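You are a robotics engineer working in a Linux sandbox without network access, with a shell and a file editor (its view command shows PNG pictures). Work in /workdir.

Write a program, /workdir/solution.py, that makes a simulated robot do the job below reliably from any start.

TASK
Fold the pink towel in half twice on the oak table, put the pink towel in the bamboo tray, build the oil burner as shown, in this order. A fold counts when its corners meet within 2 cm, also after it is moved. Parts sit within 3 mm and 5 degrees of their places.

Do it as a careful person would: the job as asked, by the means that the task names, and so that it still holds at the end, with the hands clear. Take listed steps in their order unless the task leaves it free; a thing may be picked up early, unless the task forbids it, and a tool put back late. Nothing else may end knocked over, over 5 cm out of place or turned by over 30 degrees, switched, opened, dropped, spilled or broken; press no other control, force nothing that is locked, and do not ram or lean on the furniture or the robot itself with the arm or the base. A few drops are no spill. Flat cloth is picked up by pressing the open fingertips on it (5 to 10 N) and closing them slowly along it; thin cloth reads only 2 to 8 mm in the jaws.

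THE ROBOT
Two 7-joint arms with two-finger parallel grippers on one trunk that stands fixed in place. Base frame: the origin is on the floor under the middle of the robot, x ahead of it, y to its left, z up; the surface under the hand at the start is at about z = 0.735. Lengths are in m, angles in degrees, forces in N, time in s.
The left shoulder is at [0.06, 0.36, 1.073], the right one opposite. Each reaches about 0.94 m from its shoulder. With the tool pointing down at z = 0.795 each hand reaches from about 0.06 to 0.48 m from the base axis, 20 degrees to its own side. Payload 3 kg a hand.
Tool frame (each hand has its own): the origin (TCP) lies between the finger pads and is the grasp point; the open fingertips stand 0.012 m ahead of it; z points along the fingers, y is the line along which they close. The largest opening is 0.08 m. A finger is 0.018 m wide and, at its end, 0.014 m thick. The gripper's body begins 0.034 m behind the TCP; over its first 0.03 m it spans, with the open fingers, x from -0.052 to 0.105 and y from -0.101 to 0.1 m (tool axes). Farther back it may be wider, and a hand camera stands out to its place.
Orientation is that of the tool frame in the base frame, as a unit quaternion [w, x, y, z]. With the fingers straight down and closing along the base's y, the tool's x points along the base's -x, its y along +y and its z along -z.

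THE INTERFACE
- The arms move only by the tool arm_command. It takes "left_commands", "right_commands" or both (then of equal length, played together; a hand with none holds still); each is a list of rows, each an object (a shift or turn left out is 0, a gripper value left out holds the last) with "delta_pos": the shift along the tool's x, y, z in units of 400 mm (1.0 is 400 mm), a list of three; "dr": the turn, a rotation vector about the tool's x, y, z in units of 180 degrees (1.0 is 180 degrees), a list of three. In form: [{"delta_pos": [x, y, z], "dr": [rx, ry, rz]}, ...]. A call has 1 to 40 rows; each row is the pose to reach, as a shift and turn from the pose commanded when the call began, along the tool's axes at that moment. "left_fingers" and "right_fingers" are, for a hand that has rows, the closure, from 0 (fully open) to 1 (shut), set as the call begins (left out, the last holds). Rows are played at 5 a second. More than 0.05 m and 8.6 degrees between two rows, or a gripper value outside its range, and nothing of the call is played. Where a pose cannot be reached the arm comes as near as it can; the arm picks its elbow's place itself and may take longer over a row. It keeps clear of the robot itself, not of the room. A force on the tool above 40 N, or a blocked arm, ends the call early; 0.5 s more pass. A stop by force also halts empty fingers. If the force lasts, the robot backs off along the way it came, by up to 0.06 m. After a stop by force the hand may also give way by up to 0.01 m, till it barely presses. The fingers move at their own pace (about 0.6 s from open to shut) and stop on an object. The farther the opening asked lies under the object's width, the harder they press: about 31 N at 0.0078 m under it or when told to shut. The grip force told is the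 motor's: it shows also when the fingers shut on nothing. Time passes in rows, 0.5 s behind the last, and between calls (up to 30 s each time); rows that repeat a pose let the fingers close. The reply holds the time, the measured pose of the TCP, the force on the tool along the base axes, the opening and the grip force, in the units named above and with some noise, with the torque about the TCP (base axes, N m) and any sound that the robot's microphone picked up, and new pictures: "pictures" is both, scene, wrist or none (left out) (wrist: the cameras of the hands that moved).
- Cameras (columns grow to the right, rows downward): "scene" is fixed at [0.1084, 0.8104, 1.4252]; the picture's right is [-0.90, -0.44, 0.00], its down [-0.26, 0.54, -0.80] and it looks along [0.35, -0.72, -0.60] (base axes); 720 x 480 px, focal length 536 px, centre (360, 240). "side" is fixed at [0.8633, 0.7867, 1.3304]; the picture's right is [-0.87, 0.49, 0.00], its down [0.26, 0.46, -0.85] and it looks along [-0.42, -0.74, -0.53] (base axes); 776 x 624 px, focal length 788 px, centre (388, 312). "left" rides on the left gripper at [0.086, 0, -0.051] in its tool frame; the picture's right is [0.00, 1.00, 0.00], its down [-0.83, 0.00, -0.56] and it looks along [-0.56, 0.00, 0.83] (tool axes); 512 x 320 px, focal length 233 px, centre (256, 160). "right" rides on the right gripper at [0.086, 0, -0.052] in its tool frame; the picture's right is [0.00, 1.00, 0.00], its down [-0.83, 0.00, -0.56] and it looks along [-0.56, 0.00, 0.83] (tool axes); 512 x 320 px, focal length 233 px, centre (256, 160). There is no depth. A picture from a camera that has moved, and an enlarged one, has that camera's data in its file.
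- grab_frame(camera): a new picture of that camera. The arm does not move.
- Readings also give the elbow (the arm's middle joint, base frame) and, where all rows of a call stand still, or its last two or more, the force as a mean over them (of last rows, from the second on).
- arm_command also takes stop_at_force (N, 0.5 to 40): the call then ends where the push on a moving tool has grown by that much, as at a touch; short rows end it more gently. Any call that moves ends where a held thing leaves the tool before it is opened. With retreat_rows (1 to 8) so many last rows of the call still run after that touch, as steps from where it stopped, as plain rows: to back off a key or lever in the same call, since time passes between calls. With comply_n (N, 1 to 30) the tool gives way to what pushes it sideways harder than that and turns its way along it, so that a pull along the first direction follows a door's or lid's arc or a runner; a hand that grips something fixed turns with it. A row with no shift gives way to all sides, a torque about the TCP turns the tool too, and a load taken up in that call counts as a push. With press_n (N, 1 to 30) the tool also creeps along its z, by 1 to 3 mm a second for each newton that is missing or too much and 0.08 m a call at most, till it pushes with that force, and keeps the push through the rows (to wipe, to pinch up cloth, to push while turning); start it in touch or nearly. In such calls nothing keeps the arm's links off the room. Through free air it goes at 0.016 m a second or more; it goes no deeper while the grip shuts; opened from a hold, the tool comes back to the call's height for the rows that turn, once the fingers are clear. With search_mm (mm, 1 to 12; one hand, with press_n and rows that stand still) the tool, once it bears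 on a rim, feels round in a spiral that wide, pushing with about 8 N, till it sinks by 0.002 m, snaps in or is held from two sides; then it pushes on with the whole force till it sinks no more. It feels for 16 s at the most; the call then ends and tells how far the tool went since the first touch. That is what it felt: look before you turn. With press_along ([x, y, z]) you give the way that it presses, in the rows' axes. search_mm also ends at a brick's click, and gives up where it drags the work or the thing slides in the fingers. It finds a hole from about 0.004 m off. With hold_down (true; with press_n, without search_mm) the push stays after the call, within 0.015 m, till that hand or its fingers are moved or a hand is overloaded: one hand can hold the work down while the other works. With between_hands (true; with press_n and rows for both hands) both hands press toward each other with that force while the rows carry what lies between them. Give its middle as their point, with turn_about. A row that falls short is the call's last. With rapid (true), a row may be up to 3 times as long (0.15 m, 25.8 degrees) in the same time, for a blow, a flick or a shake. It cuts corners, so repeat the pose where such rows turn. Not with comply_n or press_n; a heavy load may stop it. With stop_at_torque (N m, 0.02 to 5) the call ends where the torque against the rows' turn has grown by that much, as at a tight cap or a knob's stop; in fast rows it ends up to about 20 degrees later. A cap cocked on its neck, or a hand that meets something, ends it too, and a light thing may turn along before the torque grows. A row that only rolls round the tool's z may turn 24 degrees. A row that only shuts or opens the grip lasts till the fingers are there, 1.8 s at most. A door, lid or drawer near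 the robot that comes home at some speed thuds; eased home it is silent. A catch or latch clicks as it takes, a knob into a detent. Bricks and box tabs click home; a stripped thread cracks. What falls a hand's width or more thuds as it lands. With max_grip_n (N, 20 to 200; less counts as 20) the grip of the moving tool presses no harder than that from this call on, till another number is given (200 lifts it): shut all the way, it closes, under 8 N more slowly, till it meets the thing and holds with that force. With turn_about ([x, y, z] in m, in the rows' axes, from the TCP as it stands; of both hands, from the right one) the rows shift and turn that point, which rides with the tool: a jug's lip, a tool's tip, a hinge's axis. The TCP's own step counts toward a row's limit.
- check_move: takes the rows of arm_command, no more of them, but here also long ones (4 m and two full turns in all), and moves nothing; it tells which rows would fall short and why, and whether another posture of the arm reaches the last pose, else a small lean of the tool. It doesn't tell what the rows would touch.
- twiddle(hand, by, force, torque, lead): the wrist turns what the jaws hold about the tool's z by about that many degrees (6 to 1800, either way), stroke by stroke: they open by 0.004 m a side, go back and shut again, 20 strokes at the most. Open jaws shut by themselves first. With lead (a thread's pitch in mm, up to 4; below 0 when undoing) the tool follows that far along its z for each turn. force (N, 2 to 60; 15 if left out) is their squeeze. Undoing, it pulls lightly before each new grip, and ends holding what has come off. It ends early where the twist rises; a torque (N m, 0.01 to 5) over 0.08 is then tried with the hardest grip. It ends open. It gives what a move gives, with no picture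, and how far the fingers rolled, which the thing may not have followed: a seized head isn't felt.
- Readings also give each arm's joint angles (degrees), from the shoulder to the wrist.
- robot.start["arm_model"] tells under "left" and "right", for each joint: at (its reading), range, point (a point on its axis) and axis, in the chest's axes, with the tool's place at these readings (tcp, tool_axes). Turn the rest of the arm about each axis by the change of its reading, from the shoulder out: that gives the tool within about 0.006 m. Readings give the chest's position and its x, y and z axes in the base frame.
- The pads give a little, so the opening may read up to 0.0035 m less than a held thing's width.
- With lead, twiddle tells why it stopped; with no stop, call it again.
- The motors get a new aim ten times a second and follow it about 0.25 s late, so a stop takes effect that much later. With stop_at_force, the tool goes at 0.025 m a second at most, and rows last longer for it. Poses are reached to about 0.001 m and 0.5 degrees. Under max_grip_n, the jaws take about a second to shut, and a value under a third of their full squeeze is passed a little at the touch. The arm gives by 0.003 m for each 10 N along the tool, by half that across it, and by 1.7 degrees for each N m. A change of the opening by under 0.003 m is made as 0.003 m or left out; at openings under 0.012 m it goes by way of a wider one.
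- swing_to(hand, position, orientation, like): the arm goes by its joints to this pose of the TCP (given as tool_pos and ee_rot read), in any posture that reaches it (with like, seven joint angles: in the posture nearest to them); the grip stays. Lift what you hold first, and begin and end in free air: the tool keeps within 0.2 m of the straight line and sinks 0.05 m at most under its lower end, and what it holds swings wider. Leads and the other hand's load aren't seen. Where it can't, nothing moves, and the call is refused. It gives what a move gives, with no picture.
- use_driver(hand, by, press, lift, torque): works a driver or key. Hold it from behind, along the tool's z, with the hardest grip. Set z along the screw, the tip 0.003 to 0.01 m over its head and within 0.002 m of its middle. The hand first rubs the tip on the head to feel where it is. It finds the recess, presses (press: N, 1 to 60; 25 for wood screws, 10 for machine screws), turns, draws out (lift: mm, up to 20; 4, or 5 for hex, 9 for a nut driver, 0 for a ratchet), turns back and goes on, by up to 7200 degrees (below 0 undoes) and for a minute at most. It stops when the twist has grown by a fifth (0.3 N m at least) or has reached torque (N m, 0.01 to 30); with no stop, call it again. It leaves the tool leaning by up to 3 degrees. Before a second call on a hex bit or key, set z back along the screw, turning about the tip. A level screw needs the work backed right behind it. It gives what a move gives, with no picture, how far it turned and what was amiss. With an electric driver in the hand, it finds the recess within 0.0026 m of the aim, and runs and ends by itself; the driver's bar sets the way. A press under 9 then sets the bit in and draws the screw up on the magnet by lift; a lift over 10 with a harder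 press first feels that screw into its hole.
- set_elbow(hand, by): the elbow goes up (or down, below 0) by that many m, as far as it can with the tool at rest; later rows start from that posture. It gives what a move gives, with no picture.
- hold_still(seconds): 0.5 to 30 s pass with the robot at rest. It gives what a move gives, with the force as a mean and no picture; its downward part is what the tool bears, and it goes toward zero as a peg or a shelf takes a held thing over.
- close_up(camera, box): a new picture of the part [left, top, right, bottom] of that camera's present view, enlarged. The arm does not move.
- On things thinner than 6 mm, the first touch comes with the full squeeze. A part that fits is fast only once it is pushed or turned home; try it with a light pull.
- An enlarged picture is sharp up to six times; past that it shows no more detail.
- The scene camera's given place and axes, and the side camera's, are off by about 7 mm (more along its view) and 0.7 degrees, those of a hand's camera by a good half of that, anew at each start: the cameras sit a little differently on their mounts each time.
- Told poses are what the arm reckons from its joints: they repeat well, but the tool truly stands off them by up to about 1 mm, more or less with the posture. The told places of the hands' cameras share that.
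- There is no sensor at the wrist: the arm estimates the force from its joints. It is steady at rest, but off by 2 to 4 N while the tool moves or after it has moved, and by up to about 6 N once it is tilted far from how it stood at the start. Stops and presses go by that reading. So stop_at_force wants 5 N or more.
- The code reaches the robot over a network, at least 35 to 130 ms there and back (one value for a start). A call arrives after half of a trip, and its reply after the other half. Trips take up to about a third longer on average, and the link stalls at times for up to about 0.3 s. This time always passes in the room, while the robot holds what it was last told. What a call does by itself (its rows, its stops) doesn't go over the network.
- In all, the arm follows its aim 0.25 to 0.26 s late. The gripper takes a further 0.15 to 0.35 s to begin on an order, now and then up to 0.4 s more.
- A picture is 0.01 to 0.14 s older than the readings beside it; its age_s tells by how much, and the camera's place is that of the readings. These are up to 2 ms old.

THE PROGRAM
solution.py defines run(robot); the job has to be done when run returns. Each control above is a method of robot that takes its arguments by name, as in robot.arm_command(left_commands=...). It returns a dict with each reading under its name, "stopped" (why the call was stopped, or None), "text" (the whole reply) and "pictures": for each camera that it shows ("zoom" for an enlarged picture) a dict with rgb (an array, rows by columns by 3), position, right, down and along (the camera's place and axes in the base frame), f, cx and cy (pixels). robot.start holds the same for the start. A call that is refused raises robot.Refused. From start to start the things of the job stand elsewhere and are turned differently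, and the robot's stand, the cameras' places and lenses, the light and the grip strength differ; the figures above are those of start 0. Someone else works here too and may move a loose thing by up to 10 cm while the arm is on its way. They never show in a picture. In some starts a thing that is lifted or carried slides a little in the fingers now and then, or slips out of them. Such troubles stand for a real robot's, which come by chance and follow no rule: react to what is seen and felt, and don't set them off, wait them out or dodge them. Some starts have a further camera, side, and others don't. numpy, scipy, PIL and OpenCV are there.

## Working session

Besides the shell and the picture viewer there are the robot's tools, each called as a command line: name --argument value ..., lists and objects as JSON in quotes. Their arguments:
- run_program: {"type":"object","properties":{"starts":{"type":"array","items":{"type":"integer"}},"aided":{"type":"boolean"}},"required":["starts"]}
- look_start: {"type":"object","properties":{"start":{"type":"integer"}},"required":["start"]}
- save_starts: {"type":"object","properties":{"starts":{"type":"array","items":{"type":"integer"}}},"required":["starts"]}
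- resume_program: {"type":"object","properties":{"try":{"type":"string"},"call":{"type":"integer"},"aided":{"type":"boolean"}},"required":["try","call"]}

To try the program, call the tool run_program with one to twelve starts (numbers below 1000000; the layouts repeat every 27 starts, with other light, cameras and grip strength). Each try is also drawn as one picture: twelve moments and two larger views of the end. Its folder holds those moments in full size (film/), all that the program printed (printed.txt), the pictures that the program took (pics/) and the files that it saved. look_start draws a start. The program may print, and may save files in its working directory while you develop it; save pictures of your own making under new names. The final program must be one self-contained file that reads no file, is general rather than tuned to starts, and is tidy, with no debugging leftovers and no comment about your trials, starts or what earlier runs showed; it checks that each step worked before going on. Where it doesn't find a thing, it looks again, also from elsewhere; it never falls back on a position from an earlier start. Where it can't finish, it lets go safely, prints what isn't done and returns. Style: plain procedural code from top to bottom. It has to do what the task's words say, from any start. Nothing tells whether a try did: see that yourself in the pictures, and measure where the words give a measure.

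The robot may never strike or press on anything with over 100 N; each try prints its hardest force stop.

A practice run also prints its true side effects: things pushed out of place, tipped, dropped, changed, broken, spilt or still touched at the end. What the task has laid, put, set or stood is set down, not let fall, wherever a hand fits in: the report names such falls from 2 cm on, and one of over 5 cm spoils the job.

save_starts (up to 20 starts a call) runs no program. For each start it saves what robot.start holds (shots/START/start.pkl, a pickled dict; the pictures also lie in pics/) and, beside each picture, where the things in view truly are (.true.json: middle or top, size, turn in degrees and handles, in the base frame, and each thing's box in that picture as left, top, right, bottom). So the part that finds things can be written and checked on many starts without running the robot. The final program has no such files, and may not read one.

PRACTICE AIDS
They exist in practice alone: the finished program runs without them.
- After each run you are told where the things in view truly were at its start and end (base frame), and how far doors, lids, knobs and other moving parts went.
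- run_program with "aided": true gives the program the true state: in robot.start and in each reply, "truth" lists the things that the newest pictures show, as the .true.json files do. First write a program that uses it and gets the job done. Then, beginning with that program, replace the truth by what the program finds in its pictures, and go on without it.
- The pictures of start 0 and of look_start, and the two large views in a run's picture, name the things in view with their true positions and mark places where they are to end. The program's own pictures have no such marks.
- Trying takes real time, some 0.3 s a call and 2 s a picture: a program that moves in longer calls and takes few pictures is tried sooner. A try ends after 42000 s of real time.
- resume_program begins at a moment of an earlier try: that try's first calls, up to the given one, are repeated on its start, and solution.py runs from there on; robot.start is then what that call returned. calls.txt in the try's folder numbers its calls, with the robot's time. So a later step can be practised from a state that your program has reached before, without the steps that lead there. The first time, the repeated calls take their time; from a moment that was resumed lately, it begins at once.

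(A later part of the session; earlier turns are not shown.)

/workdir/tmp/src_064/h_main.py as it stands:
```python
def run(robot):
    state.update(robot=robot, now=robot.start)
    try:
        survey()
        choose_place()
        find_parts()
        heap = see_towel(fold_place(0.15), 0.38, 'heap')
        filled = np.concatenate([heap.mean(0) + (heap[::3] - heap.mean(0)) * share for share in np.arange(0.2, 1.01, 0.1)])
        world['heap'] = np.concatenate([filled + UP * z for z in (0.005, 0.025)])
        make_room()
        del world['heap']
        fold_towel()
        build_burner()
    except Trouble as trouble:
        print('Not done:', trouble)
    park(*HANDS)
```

```bash
cd /workdir && wc -l src/*.py && cat src/a_head.py src/b_motion.py
```

```text
   38 src/a_head.py
  312 src/b_motion.py
  151 src/c_see.py
  202 src/d_fit.py
  137 src/e_survey.py
  214 src/f_parts.py
  517 src/g_towel.py
   27 src/h_main.py
 1598 total
"""Fold a towel twice, lay it in the bamboo tray, then build the oil burner."""
import cv2
import numpy as np
from scipy import ndimage, optimize, spatial
from scipy.spatial.transform import Rotation

HANDS = ('left', 'right')
SIDE = {'left': 1, 'right': -1}
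OTHER = {'left': 'right', 'right': 'left'}
TABLE = 0.735
UP = np.array([0.0, 0.0, 1.0])
ORIGIN = np.zeros(3)
CAMERA = np.array([0.086, 0.0, -0.0515])
CELL = 0.002
TEAL = (-1.3, 2, 0)

# The towel's sides, and how far from its corners it is pinched.
LONG, SHORT, INSET = 0.394, 0.292, 0.02

# Radius and height of each part, the radius where it is gripped, how far under its top the grasp point lies,
# and the mix of red, green and blue in which it is brighter than its surroundings.
PARTS = {
    'tealight': dict(radius=0.019, height=0.016, held=0.019, depth=-0.002, colour=(0, 0, 1)),
    'chimney': dict(radius=0.029, height=0.068, held=0.029, depth=0.010, colour=TEAL),
    'dish': dict(radius=0.029, height=0.021, held=0.029, depth=0.002, colour=(0, 0, 1)),
    'bottle': dict(radius=0.0125, height=0.061, held=0.010, depth=0.004),
}

ORDER = ('tealight', 'chimney', 'dish', 'bottle', 'bottle')

state = {}
world = {}


class Trouble(Exception):
    """A step that cannot be finished."""


# ---------------------------------------------------------------- geometry

def unit(v):
    v = np.asarray(v, float)
    return v / np.linalg.norm(v)


def at(p, z):
    return np.array([p[0], p[1], z], float)


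def heading(degrees):
    return np.array([np.cos(np.radians(degrees)), np.sin(np.radians(degrees)), 0.0])


def bearing(v):
    return np.degrees(np.arctan2(v[1], v[0]))


def apart(a, b):
    return float(np.hypot(a[0] - b[0], a[1] - b[1]))


def down(yaw=0.0, pitch=0.0):
    """Fingers down. At yaw 0 the camera is on the robot's side; at pitch 34 it looks straight down."""
    return Rotation.from_euler('ZY', [yaw, 180 + pitch], degrees=True).as_matrix()


def leaned(R, toward, degrees):
    """The orientation R with the top of the hand leaned toward a level direction."""
    return Rotation.from_rotvec(np.cross(UP, unit(at(toward, 0))) * np.radians(degrees)).as_matrix() @ R


def yaw_of(hand, R):
    """The hand's yaw, counted within the range of its wrist."""
    middle = -60 * SIDE[hand]
    return middle + (bearing(R[:, 1]) - 90 - middle + 180) % 360 - 180


def ring(centre, radius, count=16):
    angles = np.linspace(0, 2 * np.pi, count, endpoint=False)
    return np.asarray(centre, float) + radius * np.stack([np.cos(angles), np.sin(angles), 0 * angles], 1)


def outline(corners, count=20):
    return np.concatenate([np.linspace(a, b, count, endpoint=False)
                           for a, b in zip(corners, np.roll(corners, -1, 0))])


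def rectangle(centre, yaw, length, width):
    u, v = heading(yaw) * length / 2, heading(yaw + 90) * width / 2
    return np.asarray(centre, float) + np.array([u + v, -u + v, -u - v, u - v])


def inside(points, centre, yaw, length, width):
    """How far points lie inside a rectangle; below 0 outside it."""
    offset = np.asarray(points)[..., :2] - centre[:2]
    return np.minimum(length / 2 - np.abs(offset @ heading(yaw)[:2]), width / 2 - np.abs(offset @ heading(yaw + 90)[:2]))


# ---------------------------------------------------------------- moving

def call(name, **arguments):
    reply = getattr(state['robot'], name)(**arguments)
    if 'left_tool_pos' in reply:
        state['now'] = reply
    return reply


def pose(hand):
    w, x, y, z = state['now'][hand + '_ee_rot']
    return np.array(state['now'][hand + '_tool_pos']), Rotation.from_quat([x, y, z, w]).as_matrix()


def gap(hand):
    return state['now'][hand + '_finger_gap']


def miss(goals):
    """How far the hands are from their goals, in units of 4 mm and 2 degrees."""
    return max(max(np.linalg.norm(p - pose(hand)[0]) / 0.004, np.degrees(Rotation.from_matrix(R.T @ pose(hand)[1]).magnitude()) / 2)
               for hand, (p, R) in goals.items())


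def send(paths, openings, options):
    """One arm command. True if nothing stopped it."""
    arguments = dict(options)
    for hand, path in paths.items():
        p0, R0 = pose(hand)
        arguments[hand + '_commands'] = [{'delta_pos': (R0.T @ (p - p0) / 0.4).tolist(),
                                          'dr': (Rotation.from_matrix(R0.T @ R).as_rotvec() / np.pi).tolist()} for p, R in path]
        if openings and hand in openings:
            arguments[hand + '_fingers'] = float(np.clip(1 - openings[hand] / 0.08, 0, 1))
    reply = call('arm_command', **arguments)
    log_reply(reply, options)  # DEV
    return not reply['stopped']


def play(paths, openings=None, **options):
    """Play a list of poses for each hand. True if nothing stopped them and the last one was reached."""
    for first in range(0, len(next(iter(paths.values()))), 40):
        ends = {hand: path[:first + 40][-1] for hand, path in paths.items()}
        if not send({hand: path[first:first + 40] for hand, path in paths.items()}, openings, options):
            return False
        if 'press_n' not in options and miss(ends) > 1:
            note_miss(ends)  # DEV
            # Rows count from the commanded pose, which lies off the measured one while the hand presses on something.
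            if miss(ends) > 4 or not send({hand: [end] for hand, end in ends.items()}, None, {}) or miss(ends) > 1:
                return False
    return True


def between(hand, a, b, share):
    """The pose part way from a to b; the wrist turns the way that its range allows."""
    yaws = [yaw_of(hand, R) for R in (a[1], b[1])]
    tilts = [Rotation.from_matrix(down(yaw).T @ R).as_rotvec() for yaw, R in zip(yaws, (a[1], b[1]))]
    tilt = Rotation.from_rotvec(tilts[0] + (tilts[1] - tilts[0]) * share).as_matrix()
    return a[0] + (b[0] - a[0]) * share, down(yaws[0] + (yaws[1] - yaws[0]) * share) @ tilt


def move(*stops, step=0.045, rest=0, openings=None, **options):
    """Go along straight lines through stops, each a dict of hand: (position, orientation)."""
    last = {hand: pose(hand) for hand in stops[0]}
    paths = {hand: [] for hand in last}
    for stop in stops:
        count = 1
        for hand, (p, R) in stop.items():
            half = between(hand, last[hand], (p, R), 0.5)[1]
            turn = sum(np.degrees(Rotation.from_matrix(half.T @ end).magnitude()) for end in (last[hand][1], R))
            count = max(count, int(np.ceil(max(np.linalg.norm(p - last[hand][0]) / step, turn / 7.8))))
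        for hand in stop:
            paths[hand] += [between(hand, last[hand], stop[hand], (k + 1) / count) for k in range(count)]
        last = stop
    return play({hand: path + path[-1:] * rest for hand, path in paths.items()}, openings, **options)


def stay(hands, rows=1, openings=None, **options):
    return play({hand: [pose(hand)] * rows for hand in hands}, openings, **options)


def shoulder(hand):
    return np.array([0.06, 0.36 * SIDE[hand], 1.073])


def arm_shape(hand, p, R):
    """With the elbow up: the distance from the shoulder to the wrist, and how far the wrist is bent (degrees)."""
    flange = p - 0.207 * R[:, 2] - shoulder(hand)
    out = unit(at(flange, 0))
    wrist = flange - 0.088 * unit(out - (out @ R[:, 2]) * R[:, 2])
    span = np.linalg.norm(wrist)
    dip = np.arccos(min(1, (span ** 2 + 0.0476) / (0.7856 * span))) - np.arcsin(wrist[2] / span)
    return span, 78 - np.degrees(dip + np.arcsin(out @ R[:, 2]))


def strain(hand, p, R):
    """How far a pose lies outside the arm's easy range (m); 0 within it."""
    span, bend = arm_shape(hand, p, R)
    turn = SIDE[hand] * (yaw_of(hand, R) - bearing(p - shoulder(hand)))
    return max(0, 0.245 - span, span - 0.70, (-12 - bend) / 1000, (turn - 105) / 1000, (-195 - turn) / 1000)


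def parking(hand):
    return np.array([0.52, 0.46 * SIDE[hand], 1.1]), down(-60 * SIDE[hand])


def crossing_room(hand, goal, z, points, load):
    """The least room that the hand and the part in it have on the way to a goal at the height z.

    Turning the hand far with a nearly straight wrist winds the forearm up, and counts as a lack of room."""
    ends = [(at(p, max(p[2], z)), R) for p, R in (pose(hand), goal)]
    turn = abs(yaw_of(hand, goal[1]) - yaw_of(hand, ends[0][1]))
    room = 1.0
    for share in np.linspace(0, 1, 21)[1:-1]:
        p, R = between(hand, *ends, share)
        room = min(room, clearance(p, R, gap(hand), points), 0.015 + (arm_shape(hand, p, R)[1] - min(35, turn / 2)) / 4000)
        if load:
            shape = PARTS[load['kind']]
            high = points[(points[:, 2] > p[2] - shape['height'] - 0.012) & (points[:, 2] < p[2])]
            room = min(room, np.linalg.norm((high - p)[:, :2], axis=1).min(initial=1) - shape['radius'])
    return room


def cross_over(goals, height, openings=None, rest=0, load=None):
    """Rise to this height, or higher if something is in the way, cross over and come down to the goals."""
    if 'bamboo' in world:
        points = obstacles(load)
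        height = max(np.arange(height, 1.1, 0.015), default=height,
                     key=lambda z: min(0.015, *(crossing_room(hand, goals[hand], z, points, load) for hand in goals)))
    up, over = {}, {}
    for hand, (p, R) in goals.items():
        p0, R0 = pose(hand)
        up[hand] = at(p0, max(p0[2], height)), R0
        over[hand] = at(p, max(p[2], height)), R
    stops = [stop for stop, before in ((up, {h: pose(h) for h in goals}), (over, up), (goals, over))
             if stop is over or any(np.linalg.norm(stop[h][0] - before[h][0]) > 0.001 for h in goals)]
    return move(*stops, step=0.03 if load else 0.045, openings=openings, rest=rest)


def unwind(hand):
    """Take an arm up into free air and swing it back into its usual posture."""
    for _ in range(15):
        p, R = pose(hand)
        if p[2] > 0.93:
            break
        out = unit(at(p - shoulder(hand), 0))
        if state['now'][hand + '_joint angles'][5] < -20 and p[2] > 0.8:
            R = leaned(R, -out, 7)
        away = 0.025 * heading(90 * SIDE[hand]) * (apart(p, pose(OTHER[hand])[0]) < 0.3)
        move({hand: (p + 0.025 * out * (arm_shape(hand, p, R)[0] < 0.25) + away + 0.03 * UP, R)})
    home = np.array([0.68, 0.28 * SIDE[hand], 1.11])
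    cross_over({hand: (home, down())}, 1.05)
    note_joints('unwind', hand)  # DEV
    try:
        call('swing_to', hand=hand, position=home.tolist(), orientation=[0, 0, 1, 0], like=state['robot'].start[hand + '_joint angles'])
    except state['robot'].Refused:
        pass
    note_joints('  to', hand)  # DEV


def raise_elbows(hands):
    """Bring elbows that have drifted sideways back up."""
    for hand in hands:
        if abs(state['now'][hand + '_joint angles'][2]) > 25:
            call('set_elbow', hand=hand, by=0.2)


def travel(goals, height=0.92, openings=None, rest=0, load=None):
    """Cross over to the goals. Empty hands that fall short are unwound and try once more."""
    raise_elbows(goals)
    if cross_over(goals, height, openings, rest, load):
        raise_elbows(goals)
        return True
    if load or state['now']['stopped']:
        return False
    for hand in goals:
        unwind(hand)
    return cross_over(goals, height, openings, rest)


def rise(hands, by):
    return move({hand: (pose(hand)[0] + UP * by, pose(hand)[1]) for hand in hands}, step=0.025)


def wound_up(hand):
    joints = state['now'][hand + '_joint angles']
    return abs(joints[2]) > 45 or abs(joints[4]) > 80


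def park(*hands):
    away = [hand for hand in hands if np.linalg.norm(pose(hand)[0] - parking(hand)[0]) > 0.02]
    for hand in away:
        if wound_up(hand):
            unwind(hand)
        travel({hand: parking(hand)}, 0.95)


# ---------------------------------------------------------------- keeping clear

def leaflet_points(margin=0.0):
    """Points on the face of the leaflet, which leans back from its foot."""
    centre, yaw = world['leaflet']
    foot = centre + np.linspace(-0.21 - margin, 0.21 + margin, 30)[:, None] * heading(yaw + 90)
    return np.concatenate([foot + rise * (UP + 0.45 * heading(yaw)) for rise in np.arange(0, 0.28 + margin, 0.015)])


def obstacles(skip=None):
    """Points on everything that a hand must not touch."""
    front, middle = world['front'], world['middle']
    heights = np.arange(0.75, 1.25, 0.03)
    points = [[(front - 0.01, y, z) for y in middle + np.arange(0.59, 0.85, 0.03) for z in heights],
              [(x, middle + 0.59, z) for x in front - np.arange(0.01, 0.3, 0.03) for z in heights],
              outline(rectangle(*world['bamboo'], 0.28, 0.226), 30)]
    for z in heights[:12]:
        points += [ring((0.06, y, z), 0.09) for y in (0.36, -0.36)]
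    points += [leaflet_points(), world.get('heap', np.empty((0, 3)))]
    if 'tray' in world:
        points.append(outline(rectangle(*world['tray'], 0.268, 0.218), 30))
    if 'base' in world:
        points.append(base_outline(*world['base']))
    for part in world.get('parts', []):
        if part is not skip:
            shape = PARTS[part['kind']]
            points += [ring(part['foot'] + UP * shape['height'] * share, shape['radius']) for share in (0.4, 0.7, 1)]
    return np.concatenate(points)


def clearance(p, R, opening, points):
    """The least distance from the hand at this pose to the points and to the table."""
    inner = opening / 2
    boxes = np.array([
        [(-0.009, inner, -0.012), (0.009, inner + 0.014, 0.012)],
        [(-0.011, inner, -0.04), (0.011, inner + 0.026, -0.012)],
        [(-0.052, 0, -0.11), (0.035, 0.101, -0.034)],
        [(0.0, 0, -0.11), (0.11, 0.025, -0.034)],
        [(-0.08, 0, -0.3), (0.08, 0.08, -0.11)]])
    local = (points - p) @ R
    local = local[np.abs(local).max(1) < 0.33]
    local[:, 1] = np.abs(local[:, 1])
    outside = np.maximum(np.maximum(boxes[:, :1] - local, local - boxes[:, 1:]), 0)
    lowest = min(p[2] + R[2] @ (x, y, -0.034) for x, y in ((-0.052, 0.1), (-0.052, -0.1), (0.11, 0.025), (0.11, -0.025)))
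    return min(np.linalg.norm(outside, axis=2).min(initial=1.0), lowest - TABLE)


def base_outline(centre, yaw, count=12):
    """Points round the top edge of the burner's base."""
    u, v = heading(yaw), heading(yaw + 90)
    angles = np.linspace(-np.pi / 2, np.pi / 2, count)[:, None]
    half = np.concatenate([0.045 * u + 0.04 * (np.cos(angles) * u + np.sin(angles) * v),
                           np.linspace(0.04, -0.04, count // 2)[:, None] * u + 0.04 * v])
    return centre + np.concatenate([half, -half])
```

```bash
cd /workdir && cat src/g_towel.py
```

```text
# ---------------------------------------------------------------- handling the towel

def choose_place():
    """Choose where the towel's near hem lies while it is folded: beside the bamboo tray, as near as the arms allow."""
    middle = world['bamboo'][0][1] + 0.128 + LONG / 2
    asides = np.abs([middle + SIDE[hand] * (LONG / 2 - INSET) - shoulder(hand)[1] for hand in HANDS])
    ends = np.maximum(world['front'] + 0.025, 0.06 + np.sqrt(np.maximum(0, 0.335 ** 2 - asides ** 2)))
    left, right = np.maximum(ends, ends.max() - 0.045)
    world['place'] = np.array([(left + right) / 2, middle, TABLE]), bearing((LONG - 2 * INSET, right - left))


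def fold_place(depth=0.0, aside=0.0, z=TABLE):
    """A point behind and to the left of the middle of that hem."""
    origin, yaw = world['place']
    return at(origin + depth * heading(yaw) + aside * heading(yaw + 90), z)


def see_towel(near, distance, name, z=TABLE + 0.003):
    """The towel's whole outline, looking from farther off or from elsewhere where need be."""
    for _ in range(4):
        edge, whole = towel_outline(look_at('right', near, distance, name, opening=0.08), z)
        if whole:
            return edge
        near = fold_place(0.15) if edge is None else edge.mean(0)
        distance = min(distance + 0.06, 0.48)
    if edge is None:
        raise Trouble('the towel was not found')
    return edge


def across(direction, near_yaw):
    """The orientation, nearest to a yaw, in which the fingers close along a direction."""
    return down(near_yaw + (bearing(direction) - near_yaw) % 180 - 90)


def gripping(hands):
    return all(0.0015 < gap(hand) < 0.02 for hand in hands)


def marks_near(edge, p, reach=0.03):
    return edge[np.linalg.norm((edge - p)[:, :2], axis=1) < reach]


def outer_corner(edge, guess, *ways):
    """The corner that just holds the outline near a guess, between sides that run these two ways."""
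    marks = [] if edge is None else marks_near(edge, guess, 0.045)
    return guess + sum(way * ((marks - guess) @ way).min() for way in ways) if len(marks) else guess


def outline_shift(hand, marks):
    """How far these marks of the towel's outline lie off in a close look; None if the outline is no longer there."""
    edge = towel_outline(snap(hand, 'hover'), marks[0, 2])[0]
    if edge is None:
        return None
    tree, shift = spatial.cKDTree(edge), np.zeros(3)
    for _ in range(15):
        misses, nearest = tree.query(marks + shift)
        shift = (edge[nearest] - marks).mean(0)
    note_shift(hand, shift, misses)  # DEV
    return shift if np.linalg.norm(shift) < 0.03 and np.median(misses) < 0.006 else None


def press_on(hand, p, R, opening, force, marks=None):
    """Press the open fingers down at p, following the marks. False, with the hand in the air, if that can't be done."""
    if not travel({hand: (at(p, 0.81), R)}, 0.86, {hand: opening}, rest=1):
        return False
    shift = ORIGIN if marks is None else outline_shift(hand, marks)
    if shift is None:
        return False
    move({hand: (at(p + shift, 0.785), R)})
    move({hand: (p + shift + UP * 0.004, R)}, step=0.003, stop_at_force=8)
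    stay([hand], 3, press_n=force)
    note_joints('', hand, 45)  # DEV
    if abs(state['now'][hand + '_joint angles'][4]) < 110:
        return True
    unwind(hand)
    return False


def shut_on_cloth(hand, force):
    """Shut the fingers, easing off the table if they jam on it. True if they hold cloth."""
    if not stay([hand], 1, {hand: 0}, press_n=force, max_grip_n=200):
        move({hand: (pose(hand)[0] + UP * 0.002, pose(hand)[1])}, openings={hand: 0}, rest=2)
    return gripping([hand])


def pinch_edge(hand, p, out, R, marks, opening=0.034, lean=7, beyond=0.004, rolls=(7, 3, 0)):
    """Take flat cloth by its edge at p: the inner finger pins it while the outer one scoops the edge up against it."""
    if not press_on(hand, at(p - (opening / 2 - beyond) * out, 0.751), leaned(R, out, lean), opening, 6, marks):
        return False
    stroke = (opening - 0.012) / 3.2
    for roll in rolls:
        p, R = pose(hand)
        opening -= stroke
        shift = (UP * np.radians(roll) * opening - out * stroke) / 2
        play({hand: [(p + shift * share, leaned(R, out, -roll * share)) for share in (0.5, 1)]}, {hand: opening}, press_n=6)
    return shut_on_cloth(hand, 6)


def bite(hand, p, R, opening, marks):
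    """Take a corner of cloth between fingers that stand on the table on both sides of it."""
    if not press_on(hand, at(p, 0.748), R, opening, 5, marks):
        return False
    for step in np.arange(opening - 0.015, 0.025, -0.015):
        stay([hand], 1, {hand: step}, press_n=5)
    return shut_on_cloth(hand, 5)


def gather(hand, p, R):
    """Pinch up a pleat of cloth between fingers that both stand on it."""
    if not press_on(hand, at(p, 0.75), R, 0.05, 8):
        return False
    for step in (0.04, 0.03, 0.02):
        stay([hand], 1, {hand: step}, press_n=8)
    return shut_on_cloth(hand, 8)


def release(hands, opening=0.05):
    if hands:
        stay(hands, 1, dict.fromkeys(hands, opening))
        rise(hands, 0.08)


def has_room(hand, p, R, points, openings=(0.05, 0.025, 0)):
    """Whether a hand can close at p without meeting anything but the towel."""
    return on_table(p) and strain(hand, at(p, 0.79), R) < 0.01 and all(clearance(p, R, opening, points) > 0.002 for opening in openings)


def plan_corner(hand, corner, flat, turn, points):
    """How a hand takes a corner: whether by an edge pinch, and the orientations for taking and for holding it."""
    tip, hem, side = corner
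    hold = down(turn - 90 * SIDE[hand])
    for pinch in (flat, not flat):
        inward = hem if pinch else unit(hem + side)
        take, p = across(np.cross(inward, UP), turn - 90 * SIDE[hand]), tip + INSET * inward + 0.012 * pinch * side
        if has_room(hand, at(p, 0.752), take, points) and has_room(hand, at(p, 0.764), hold, points, [0.01]):
            return corner, pinch, take, hold
    return None


def plan_hem(edge, spread):
    """A plan for each hand to take a corner of the likeliest hem that both have room for; none if there is no such hem."""
    points, quality = obstacles(), dict(outline_corners(edge))
    pairs = hem_pairs(edge)
    if spread:
        pairs = sorted(((score - 3 * (edge[i, 0] + edge[j, 0]) / 2, i, j) for score, i, j in pairs
                        if apart(edge[i], edge[j]) > 0.345), reverse=True)
    for score, first, second in pairs:
        if score < pairs[0][0] - (1.0 if spread else 0.3):
            break
        (a, a_hem, a_side), (b, b_side, b_hem) = corner_at(edge, first), corner_at(edge, second)
        ends = sorted([((a, a_hem, a_side), quality[first]), ((b, b_hem, b_side), quality[second])], key=lambda end: -end[0][0][1])
        chord = unit(ends[0][0][0] - ends[1][0][0])
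        plans = {hand: plan_corner(hand, corner, spread and sharp > 0.8 and abs(corner[1] @ chord) > 0.9, bearing(chord) - 90, points)
                 for hand, (corner, sharp) in zip(HANDS, ends)}
        note_hem(score, a, b, plans, quality[first], quality[second])  # DEV
        if all(plans.values()) and apart(a, b) > 0.21:
            return plans
    return {}


def take_corner(hand, edge, plan):
    """Take a corner as planned, trying again if the fingers close on nothing."""
    (tip, hem, side), pinch, take, hold = plan
    marks, out = marks_near(edge, tip), -unit(side - (side @ hem) * hem)
    for depth in (0.018, 0.013, 0.028):
        if pinch:
            taken = pinch_edge(hand, tip + INSET * hem, out, take, marks)
        else:
            taken = bite(hand, tip + depth * unit(hem + side), take, 2 * depth + 0.018, marks)
        if taken:
            return pinch or move({hand: (pose(hand)[0] + UP * 0.012, hold)})
        if pose(hand)[0][2] > 0.8:
            break
        release([hand])
    return False


def take_one(edge, indices, hands):
    """Take the first of these corners of an outline that one of these hands has room for."""
    points = obstacles()
    for index in indices:
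        tip, ahead, behind = corner = corner_at(edge, index)
        inward = unit(ahead + behind)
        for hand in hands[::1 if tip[1] > fold_place()[1] else -1]:
            R = across(np.cross(inward, UP), -60 * SIDE[hand])
            if has_room(hand, at(tip + INSET * inward, 0.752), R, points):
                note_one(hand, tip, inward)  # DEV
                make_way(OTHER[hand])
                return take_corner(hand, edge, (corner, False, R, R))
    return False


def take_anywhere(edge, turn):
    """Take the towel somewhere inside its outline; each turn begins at another place."""
    points, middle, contour = obstacles(), edge.mean(0), edge[:, :2].astype(np.float32)
    spots = [middle + share * (p - middle) for share in (0.6, 0.3, 0) for p in np.roll(edge, 70 * turn, 0)[::25]]
    for p in sorted(spots, key=lambda p: cv2.pointPolygonTest(contour, tuple(p[:2]), True) < 0.03):
        for hand in HANDS[::1 if p[1] > fold_place()[1] else -1]:
            for R in (down(-yaw * SIDE[hand]) for yaw in (45, 0, 90)):
                if has_room(hand, at(p, 0.756), R, points):
                    note_one(hand, p, UP)  # DEV
                    park(OTHER[hand])
                    return gather(hand, p, R)
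    return False


def take_next(hand):
    """Take the corner that trails farthest from the other hand, which lets go first if it is in the way."""
    other = OTHER[hand]
    edge = towel_outline(look_at(hand, fold_place(0.09, 0.1 * SIDE[hand] - 0.03), 0.3, 'tip', opening=0.08))[0]
    corners = [] if edge is None else outline_corners(edge)
    indices = sorted((index for index, _ in corners if apart(edge[index], pose(other)[0]) > 0.1),
                     key=lambda index: -SIDE[hand] * edge[index, 1])[:1]
    if indices and apart(edge[indices[0]], pose(other)[0]) < 0.25:
        put_down([other])
    return take_one(edge, indices, [hand])


def both_hands(depth, half, z, aside=0.0):
    """Both hands over the folding place with the towel between them, this far behind its near edge."""
    return {hand: (fold_place(depth, aside + SIDE[hand] * half, z), down(world['place'][1] - 90 * SIDE[hand])) for hand in HANDS}


def hang_towel(widest):
    """Lift the towel, draw it straight between the hands and shake it out. Returns half their distance; 0 after a slip."""
    half = min(apart(pose('left')[0], pose('right')[0]) / 2, widest) - 0.008
    lifted = {hand: (at(pose(hand)[0], max(0.8, pose(hand)[0][2])), pose(hand)[1]) for hand in HANDS}
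    if not (move(lifted, both_hands(0.1, half, 0.95), both_hands(0.1, half, 1.07), step=0.035) and gripping(HANDS)):
        return 0
    raise_elbows(HANDS)
    taut = not move(both_hands(0.1, widest, 1.07), step=0.002, stop_at_force=5)
    note_grip('taut', 'left')  # DEV
    half = apart(pose('left')[0], pose('right')[0]) / 2 - 0.003 * taut
    move(*(both_hands(depth, half, 1.07) for depth in (0.14, 0.1, 0.06, 0.1) * 2), step=0.048, rest=5)
    return half if gripping(HANDS) else 0


def trail_towel(hand):
    """Let the towel hang from one hand and draw it sideways onto the table, so that its lowest corner trails."""
    other, depth, landing = OTHER[hand], 0.09, -0.03 - 0.1 * SIDE[hand]
    if gripping(HANDS):
        move(both_hands(0.1, 0.12, 1.1), step=0.035)
    stay([other], 1, {other: 0.08})
    park(other)
    p, R = pose(hand)
    top, hold = fold_place(depth, landing, 1.225), down(world['place'][1] - 90 * SIDE[hand])
    high = leaned(hold, shoulder(hand) - top, 25)
    move({hand: (at(p, max(p[2], 0.82)), R)}, {hand: (at((p + top) / 2, max(p[2], 1.05)), hold)}, {hand: (top, high)}, step=0.03, rest=4)
    way = ((0.1, 1.175, high), (0.2, 1.125, hold), (0.37, 0.86, hold))
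    return move(*({hand: (fold_place(depth, landing + run * SIDE[hand], z), R)} for run, z, R in way), step=0.025) and gripping([hand])


def put_down(hands):
    move({hand: (at(pose(hand)[0], 0.775), pose(hand)[1]) for hand in hands}, step=0.02)
    release(hands)


def put_back():
    """Lay down on the table what the hands still hold."""
    holding = [hand for hand in HANDS if gripping([hand])]
    if holding and pose(holding[0])[0][2] > 0.86:
        holding = holding[:1]
        trail_towel(holding[0])
    if holding:
        put_down(holding)
    release([hand for hand in HANDS if gap(hand) < 0.02])


def lay_half(half, aside, nearer=0.0):
    """Drag the lower half of the hanging towel onto the table, so that its free hem trails flat toward the robot."""
    way = ((-0.045, 1.024), (-0.005, 1.005), (0.045, 0.965), (0.165, 0.92), (0.186, 0.875))
    return (move(*(both_hands(depth - nearer, half, 1.09, aside) for depth in (0, -0.045)), step=0.03, rest=3)
            and move(*(both_hands(depth - nearer, half, z, aside) for depth, z in way), step=0.02)
            and gripping(HANDS))


def farthest():
    """How far back the leaflet lets the hands lay the towel."""
    return np.clip(((leaflet_points() - fold_place()) @ heading(world['place'][1])).min() - 0.095, 0.186, 0.275)


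def take_upper_tip(hand):
    """Two corners trail from the towel's diagonal. Take the one on this hand's side, unless it lies beneath the other.

    The hem of the upper one runs on across the cloth, past the notch between the two."""
    view = look_at(hand, fold_place(0.09, 0.04 * SIDE[hand]), 0.27, 'tips', opening=0.08)
    edge = towel_outline(view)[0]
    corners = [] if edge is None else [index for index, _ in outline_corners(edge)]
    tips = sorted(corners, key=lambda index: apart(edge[index], fold_place(-0.2)))[:2]
    if len(tips) < 2:
        return False
    left, right = sorted(tips, key=lambda index: -edge[index, 1])
    run = np.roll(edge, -left, 0)[:(right - left) % len(edge) + 1]
    notch = run[np.argmax(np.cross(run - edge[left], edge[left] - edge[right])[:, 2])]
    image, shifts, tips = tones(view), shift_grid(0.003), dict(left=left, right=right)

    def hem_score(side):
        ways = [heading(yaw) for yaw in bearing(notch - edge[tips[side]]) + np.arange(-12, 13, 2)]
        return max(edge_score(view, image, line(notch + 0.015 * way, notch + 0.06 * way, 24), 1.5, shifts).max() for way in ways)

    note_tips(hand, hem_score('left'), hem_score('right'), edge[left], edge[right])  # DEV
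    return hem_score(hand) > hem_score(OTHER[hand]) and take_one(edge, [tips[hand]], [hand])


def find_hem(hand, free):
    """Get from any hold on the towel to its diagonal, by the corners that hang lowest, and from there to a long hem.

    free is the hand that first lets go of the diagonal. Returns half the hands' distance, or 0 if that fails."""
    half = 0
    for _ in range(8):
        diagonal = half > 0.205 and lay_half(half, -0.02) and move(both_hands(farthest(), half, 0.82, -0.02), step=0.025)
        hand = hand if gripping([hand]) else OTHER[hand]
        if diagonal:
            release([free])
            hand = free = OTHER[free]
            taken = take_upper_tip(OTHER[hand])
        else:
            taken = gripping([hand]) and trail_towel(hand) and take_next(OTHER[hand])
            if not taken:
                break
        hand, half = OTHER[hand] if taken else hand, hang_towel(0.24) if gripping(HANDS) else 0
        if diagonal and 0.16 < half < 0.195:
            return half
    return 0


def free_corners():
    """The two corners of the hem that lies on the table, as the hands' cameras see them; None unless it lies flat."""
    corners = [corner_near(towel_outline(snap(hand, 'half'))[0], fold_place(0.01, SIDE[hand] * LONG / 2), 0.05)
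               for hand in HANDS]
    note_half(corners)  # DEV
    if any(corner is None for corner in corners) or abs(apart(corners[0][0], corners[1][0]) - LONG) > 0.012:
        return None
    return corners[0][0], corners[1][0]


def fold_over(half, left, right):
    """Bring the held hem down on the one that lies on the table, let go and stroke it home."""
    along = unit(left - right)
    back = np.cross(along, UP)

    def hem(short, z):
        middle = (left + right) / 2 - 0.006 * along + (short - 0.001) * back
        return {hand: (at(middle + SIDE[hand] * (half * along + 0.004 * back), z), across(back, -90 * SIDE[hand])) for hand in HANDS}

    if not (move(hem(0.13, 0.862), hem(0.08, 0.815), hem(0.026, 0.772), step=0.02) and gripping(HANDS)):
        return False
    note_before(1)  # DEV
    move(hem(0.018, 0.77), hem(0.011, 0.768), step=0.008, openings=dict.fromkeys(HANDS, 0.032))
    move(hem(-0.03, 0.772), step=0.012)
    move(hem(-0.03, 0.8), hem(-0.01, 0.83), rest=1)
    note_after(1)  # DEV
    move(hem(0.03, 0.86))
    return True


def measures(edge, length, width):
    """Whether an outline is that of a neat rectangle of this size."""
    _, sides, fill = box_of(edge)
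    note_box(sides, fill)  # DEV
    return -0.015 < sides[0] - length < 0.014 + 0.06 * length and -0.015 < sides[1] - width < 0.024 and fill > 0.86


def take_towel(turn, method):
    """Look at the towel and hang it up by a long hem.

    A loose 'heap' is taken by its corners, 'layered' cloth only if it lies spread out, a 'tangle' never.
    Returns half the hands' distance, or 0 after a mishap, and whether both hands hold the hem flat."""
    edge = see_towel(fold_place(0.125), 0.39, 'spread')
    spread = signed_area(edge) > 0.62 * LONG * SHORT
    plans = plan_hem(edge, spread) if method == 'heap' or method == 'layered' and spread else {}
    corners = [index for index, _ in sorted(outline_corners(edge), key=lambda corner: -corner[1])]
    if plans:
        park('right')
        if all(take_corner(hand, edge, plans[hand]) for hand in HANDS):
            half = hang_towel(LONG / 2 - 0.005)
            if half > 0.143 or pose('left')[0][2] < 0.86:
                return half, half > LONG / 2 - INSET - 0.008 and all(plan[1] for plan in plans.values())
    elif not (method == 'heap' and take_one(edge, corners, HANDS)):
        take_anywhere(edge, turn)
    hand = min(HANDS, key=gap)
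    return find_hem(hand, 'left' if np.prod((pose(hand)[0] - edge.mean(0))[:2]) > 0 else 'right'), False


def fold_once(method):
    """Hang the towel up by a long hem; fold it if it hangs straight, else lay it out flat and take it anew."""
    mishaps = 0
    for turn in range(14):
        half, straight = take_towel(turn, 'tangle' if mishaps % 3 == 2 else method)
        aside, nearer = (0, 0) if straight else (0.006, 0.012)
        for _ in range(2 if straight else 1):
            laid = half and lay_half(half, aside, nearer)
            corners = laid and straight and free_corners()
            if corners or not laid:
                break
        if corners and fold_over(half, *corners):
            return
        if laid and not corners:
            move(both_hands(min(farthest(), 0.23), half, 0.805, aside), step=0.025)
        method, mishaps = 'layered', 0 if laid else mishaps + 1
        put_back()
    raise Trouble('the towel could not be spread out and folded')


def fold_end(edge):
    """Take the strip by its left end, draw it clear of the bamboo tray and lay that end on the other one."""
    hand = 'right'
    corner, _, _, left = box_of(edge)[0]
    along = unit(left - corner)
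    back, R = np.cross(along, UP), across(along, 0)
    corner, left = outer_corner(edge, corner, back, along), outer_corner(edge, left, back, -along)

    def room(spot):
        within = inside(spot + np.linspace(-0.05, 0.021, 12)[:, None] * along, *world['tray'], 0.27, 0.22)
        return min(0.014, max(-within.max(), within.min() - 0.005))

    def end(short, z, behind=0.0):
        return {hand: (at(corner + (depth + behind) * back + short * along, z), R)}

    spot = max((edge[np.argmin(np.linalg.norm((edge - left - depth * back)[:, :2], axis=1))]
                for depth in (0.06, 0.065, 0.055, 0.07, 0.05, 0.075, 0.08)), key=room)
    depth = (spot - left) @ back
    note_spot(depth, room(spot))  # DEV
    if not (pinch_edge(hand, spot, along, R, marks_near(edge, spot), 0.04, 10, 0.005, (8, 4, 0)) and gap(hand) > 0.0055):
        return False
    p, draw = pose(hand)[0], max(0, world['bamboo'][0][1] + 0.163 - corner[1]) * along
    corner = corner + draw
    if not (move({hand: (at(p, 0.772), R)}, {hand: (at(p + draw, 0.775), R)}, step=0.01)
            and move(end(0.3, 0.86), end(0.19, 0.915), step=0.025)
            and move(end(0.12, 0.86), end(0.075, 0.81), step=0.02, rest=1) and gripping([hand])):
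        return False
    guess = corner  # DEV
    corner = outer_corner(towel_outline(snap(hand, 'top'), TABLE + 0.01)[0], corner, back, along)
    note_top(corner, guess)  # DEV
    move(end(0.044, 0.784, 0.007), end(0.039, 0.782, 0.007), step=0.012)
    note_before(2)  # DEV
    stroke = ((0.029, 0.78), (0.009, 0.778), (-0.035, 0.782), (-0.045, 0.84))
    move(*(end(short, z, 0.007) for short, z in stroke), step=0.015, openings={hand: 0.04})
    return True


def fold_again():
    """Fold the strip in half. False if the first fold turns out untidy."""
    for _ in range(3):
        edge = see_towel(fold_place(0.07), 0.3, 'strip', TABLE + 0.006)
        if not measures(edge, LONG, SHORT / 2):
            return False
        if fold_end(edge):
            return True
        release(['right'])
    return False


def corner_spread(view, guess, ways, level):
    """How far apart the corners of the layers lie: the tips in the outline, and the top layer's corner within it."""
    edge = towel_outline(view, level + 0.008)[0]
    if edge is None or len(marks_near(edge, guess, 0.04)) == 0:
        return 1.0
    marks = marks_near(edge, guess, 0.04)
    tips = [marks[np.argmin(marks @ (a + 0.4 * b))] for a, b in (ways, ways[::-1])]
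    tips += [p for p in edge[turning(edge, 2) > 55] if apart(p, tips[0]) < 0.045]
    start, image, shifts = at(tips[0], level + 0.019), tones(view), shift_grid(0.025) + 0.013 * sum(ways)
    scores = np.min([np.max([edge_score(view, image, line(start + 0.002 * heading(yaw), start + 0.025 * heading(yaw), 16), 1.5, shifts)
                             for yaw in bearing(way) + np.arange(-20, 21, 4)], 0) for way in ways], 0).reshape(51, 51)
    wedges = shifts[((scores == ndimage.maximum_filter(scores, 7)) & (scores >= min(0.55, 0.8 * scores.max()))).ravel(), 0]
    tips.append(start + wedges[np.argmax(wedges @ sum(ways))])
    spread = max(apart(a, b) for a in tips for b in tips)
    note_spread(spread)  # DEV
    return spread


def draw_into_tray(hand, inward):
    """Draw the folded towel into the tray by its corner, so that it trails round to fit, and lower that corner."""
    p, centre = at(pose(hand)[0], 0.782), world['bamboo'][0]
    stops = [(p + 0.135 * (inward - heading(yaw)), down(yaw)) for yaw in np.linspace(bearing(inward), max(105, bearing(inward)), 5)]
    way = ((-0.01, 0.08, 110), (0.0, 0.035, 115), (0.015, -0.01, 125), (0.04, -0.045, 135), (0.075, -0.058, 145))
    stops += [(at(centre + (x, y, 0), 0.785), down(yaw)) for x, y, yaw in way if centre[1] + y < p[1] or yaw == 145]
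    move(*({hand: stop} for stop in stops), step=0.012)
    p, R = pose(hand)
    move({hand: (at(p, min(p[2], 0.76)), R)}, step=0.008)


def put_in_tray(limit):
    """Put the folded towel in the tray by the corner where its four layers end. False if they lie over limit apart."""
    hand, corner, near = 'right', fold_place(0, -LONG / 2), fold_place(0.05, -0.07)
    find_bamboo()
    for depth in (0.031, 0.027, 0.033, 0.03):
        edge = see_towel(near, 0.28, 'packet', TABLE + 0.014)
        if not measures(edge, LONG / 2, SHORT / 2):
            return False
        box = box_of(edge)[0]
        nearest = np.argmin(np.linalg.norm((box - corner)[:, :2], axis=1))
        ways = [unit(box[(nearest + way) % 4] - box[nearest]) for way in (1, -1)]
        corner, inward = outer_corner(edge, box[nearest], *ways), unit(sum(ways))
        p, R = corner + depth * inward, down(bearing(inward))
        travel({hand: (at(p, 0.82), R)}, 0.86, {hand: 0.08}, rest=1)
        inside_tray = inside(edge, *world['bamboo'], 0.284, 0.23).min() > -0.004
        spread = corner_spread(snap(hand, 'corner'), corner, ways, TABLE + 0.004 * inside_tray)
        if inside_tray or spread > limit + 0.007:
            return spread < limit
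        if bite(hand, p, R, 0.08, marks_near(edge, corner)) and gap(hand) > 0.0075:
            draw_into_tray(hand, inward)
            corner, near = pose(hand)[0], world['bamboo'][0]
        release([hand], 0.08)
    return False


def fold_towel():
    """Fold the towel twice and put it in the tray, measuring it after each step; if it is untidy, start afresh."""
    for attempt in range(10):
        fold_once('layered' if attempt else 'heap')
        if fold_again() and put_in_tray(0.018 + 0.0005 * attempt):
            return
    raise Trouble('the towel does not lie neatly folded in the tray')
```

```bash
cd /workdir && cat src/h_main.py; ls runs/074_start41; tail -40 runs/074_start41/printed.txt
```

```text
# ---------------------------------------------------------------- the job

def prepare():
    """Find everything on the table and clear the place for folding."""
    survey()
    choose_place()
    find_parts()
    edge = see_towel(fold_place(0.15), 0.38, 'heap')
    heap = np.concatenate([edge.mean(0) + (edge[::3] - edge.mean(0)) * share for share in np.arange(0.2, 1.01, 0.1)])
    world['heap'] = np.concatenate([heap + UP * z for z in (0.005, 0.025)])
    make_room()
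    del world['heap']


def run(robot):
    state.update(robot=robot, now=robot.start)
    to_do = ['folding the towel and putting it in the tray', 'building the oil burner']
    try:
        prepare()
        fold_towel()
        to_do.pop(0)
        build_burner()
    except (Trouble, robot.Refused) as trouble:
        print('Not done: ' + '; '.join(to_do) + '. Reason:', trouble)
        for hand in HANDS:
            let_go(hand)
    park(*HANDS)
calls.txt
film
film.png
log.txt
pics
pics.pkl
printed.txt
solution.py
```

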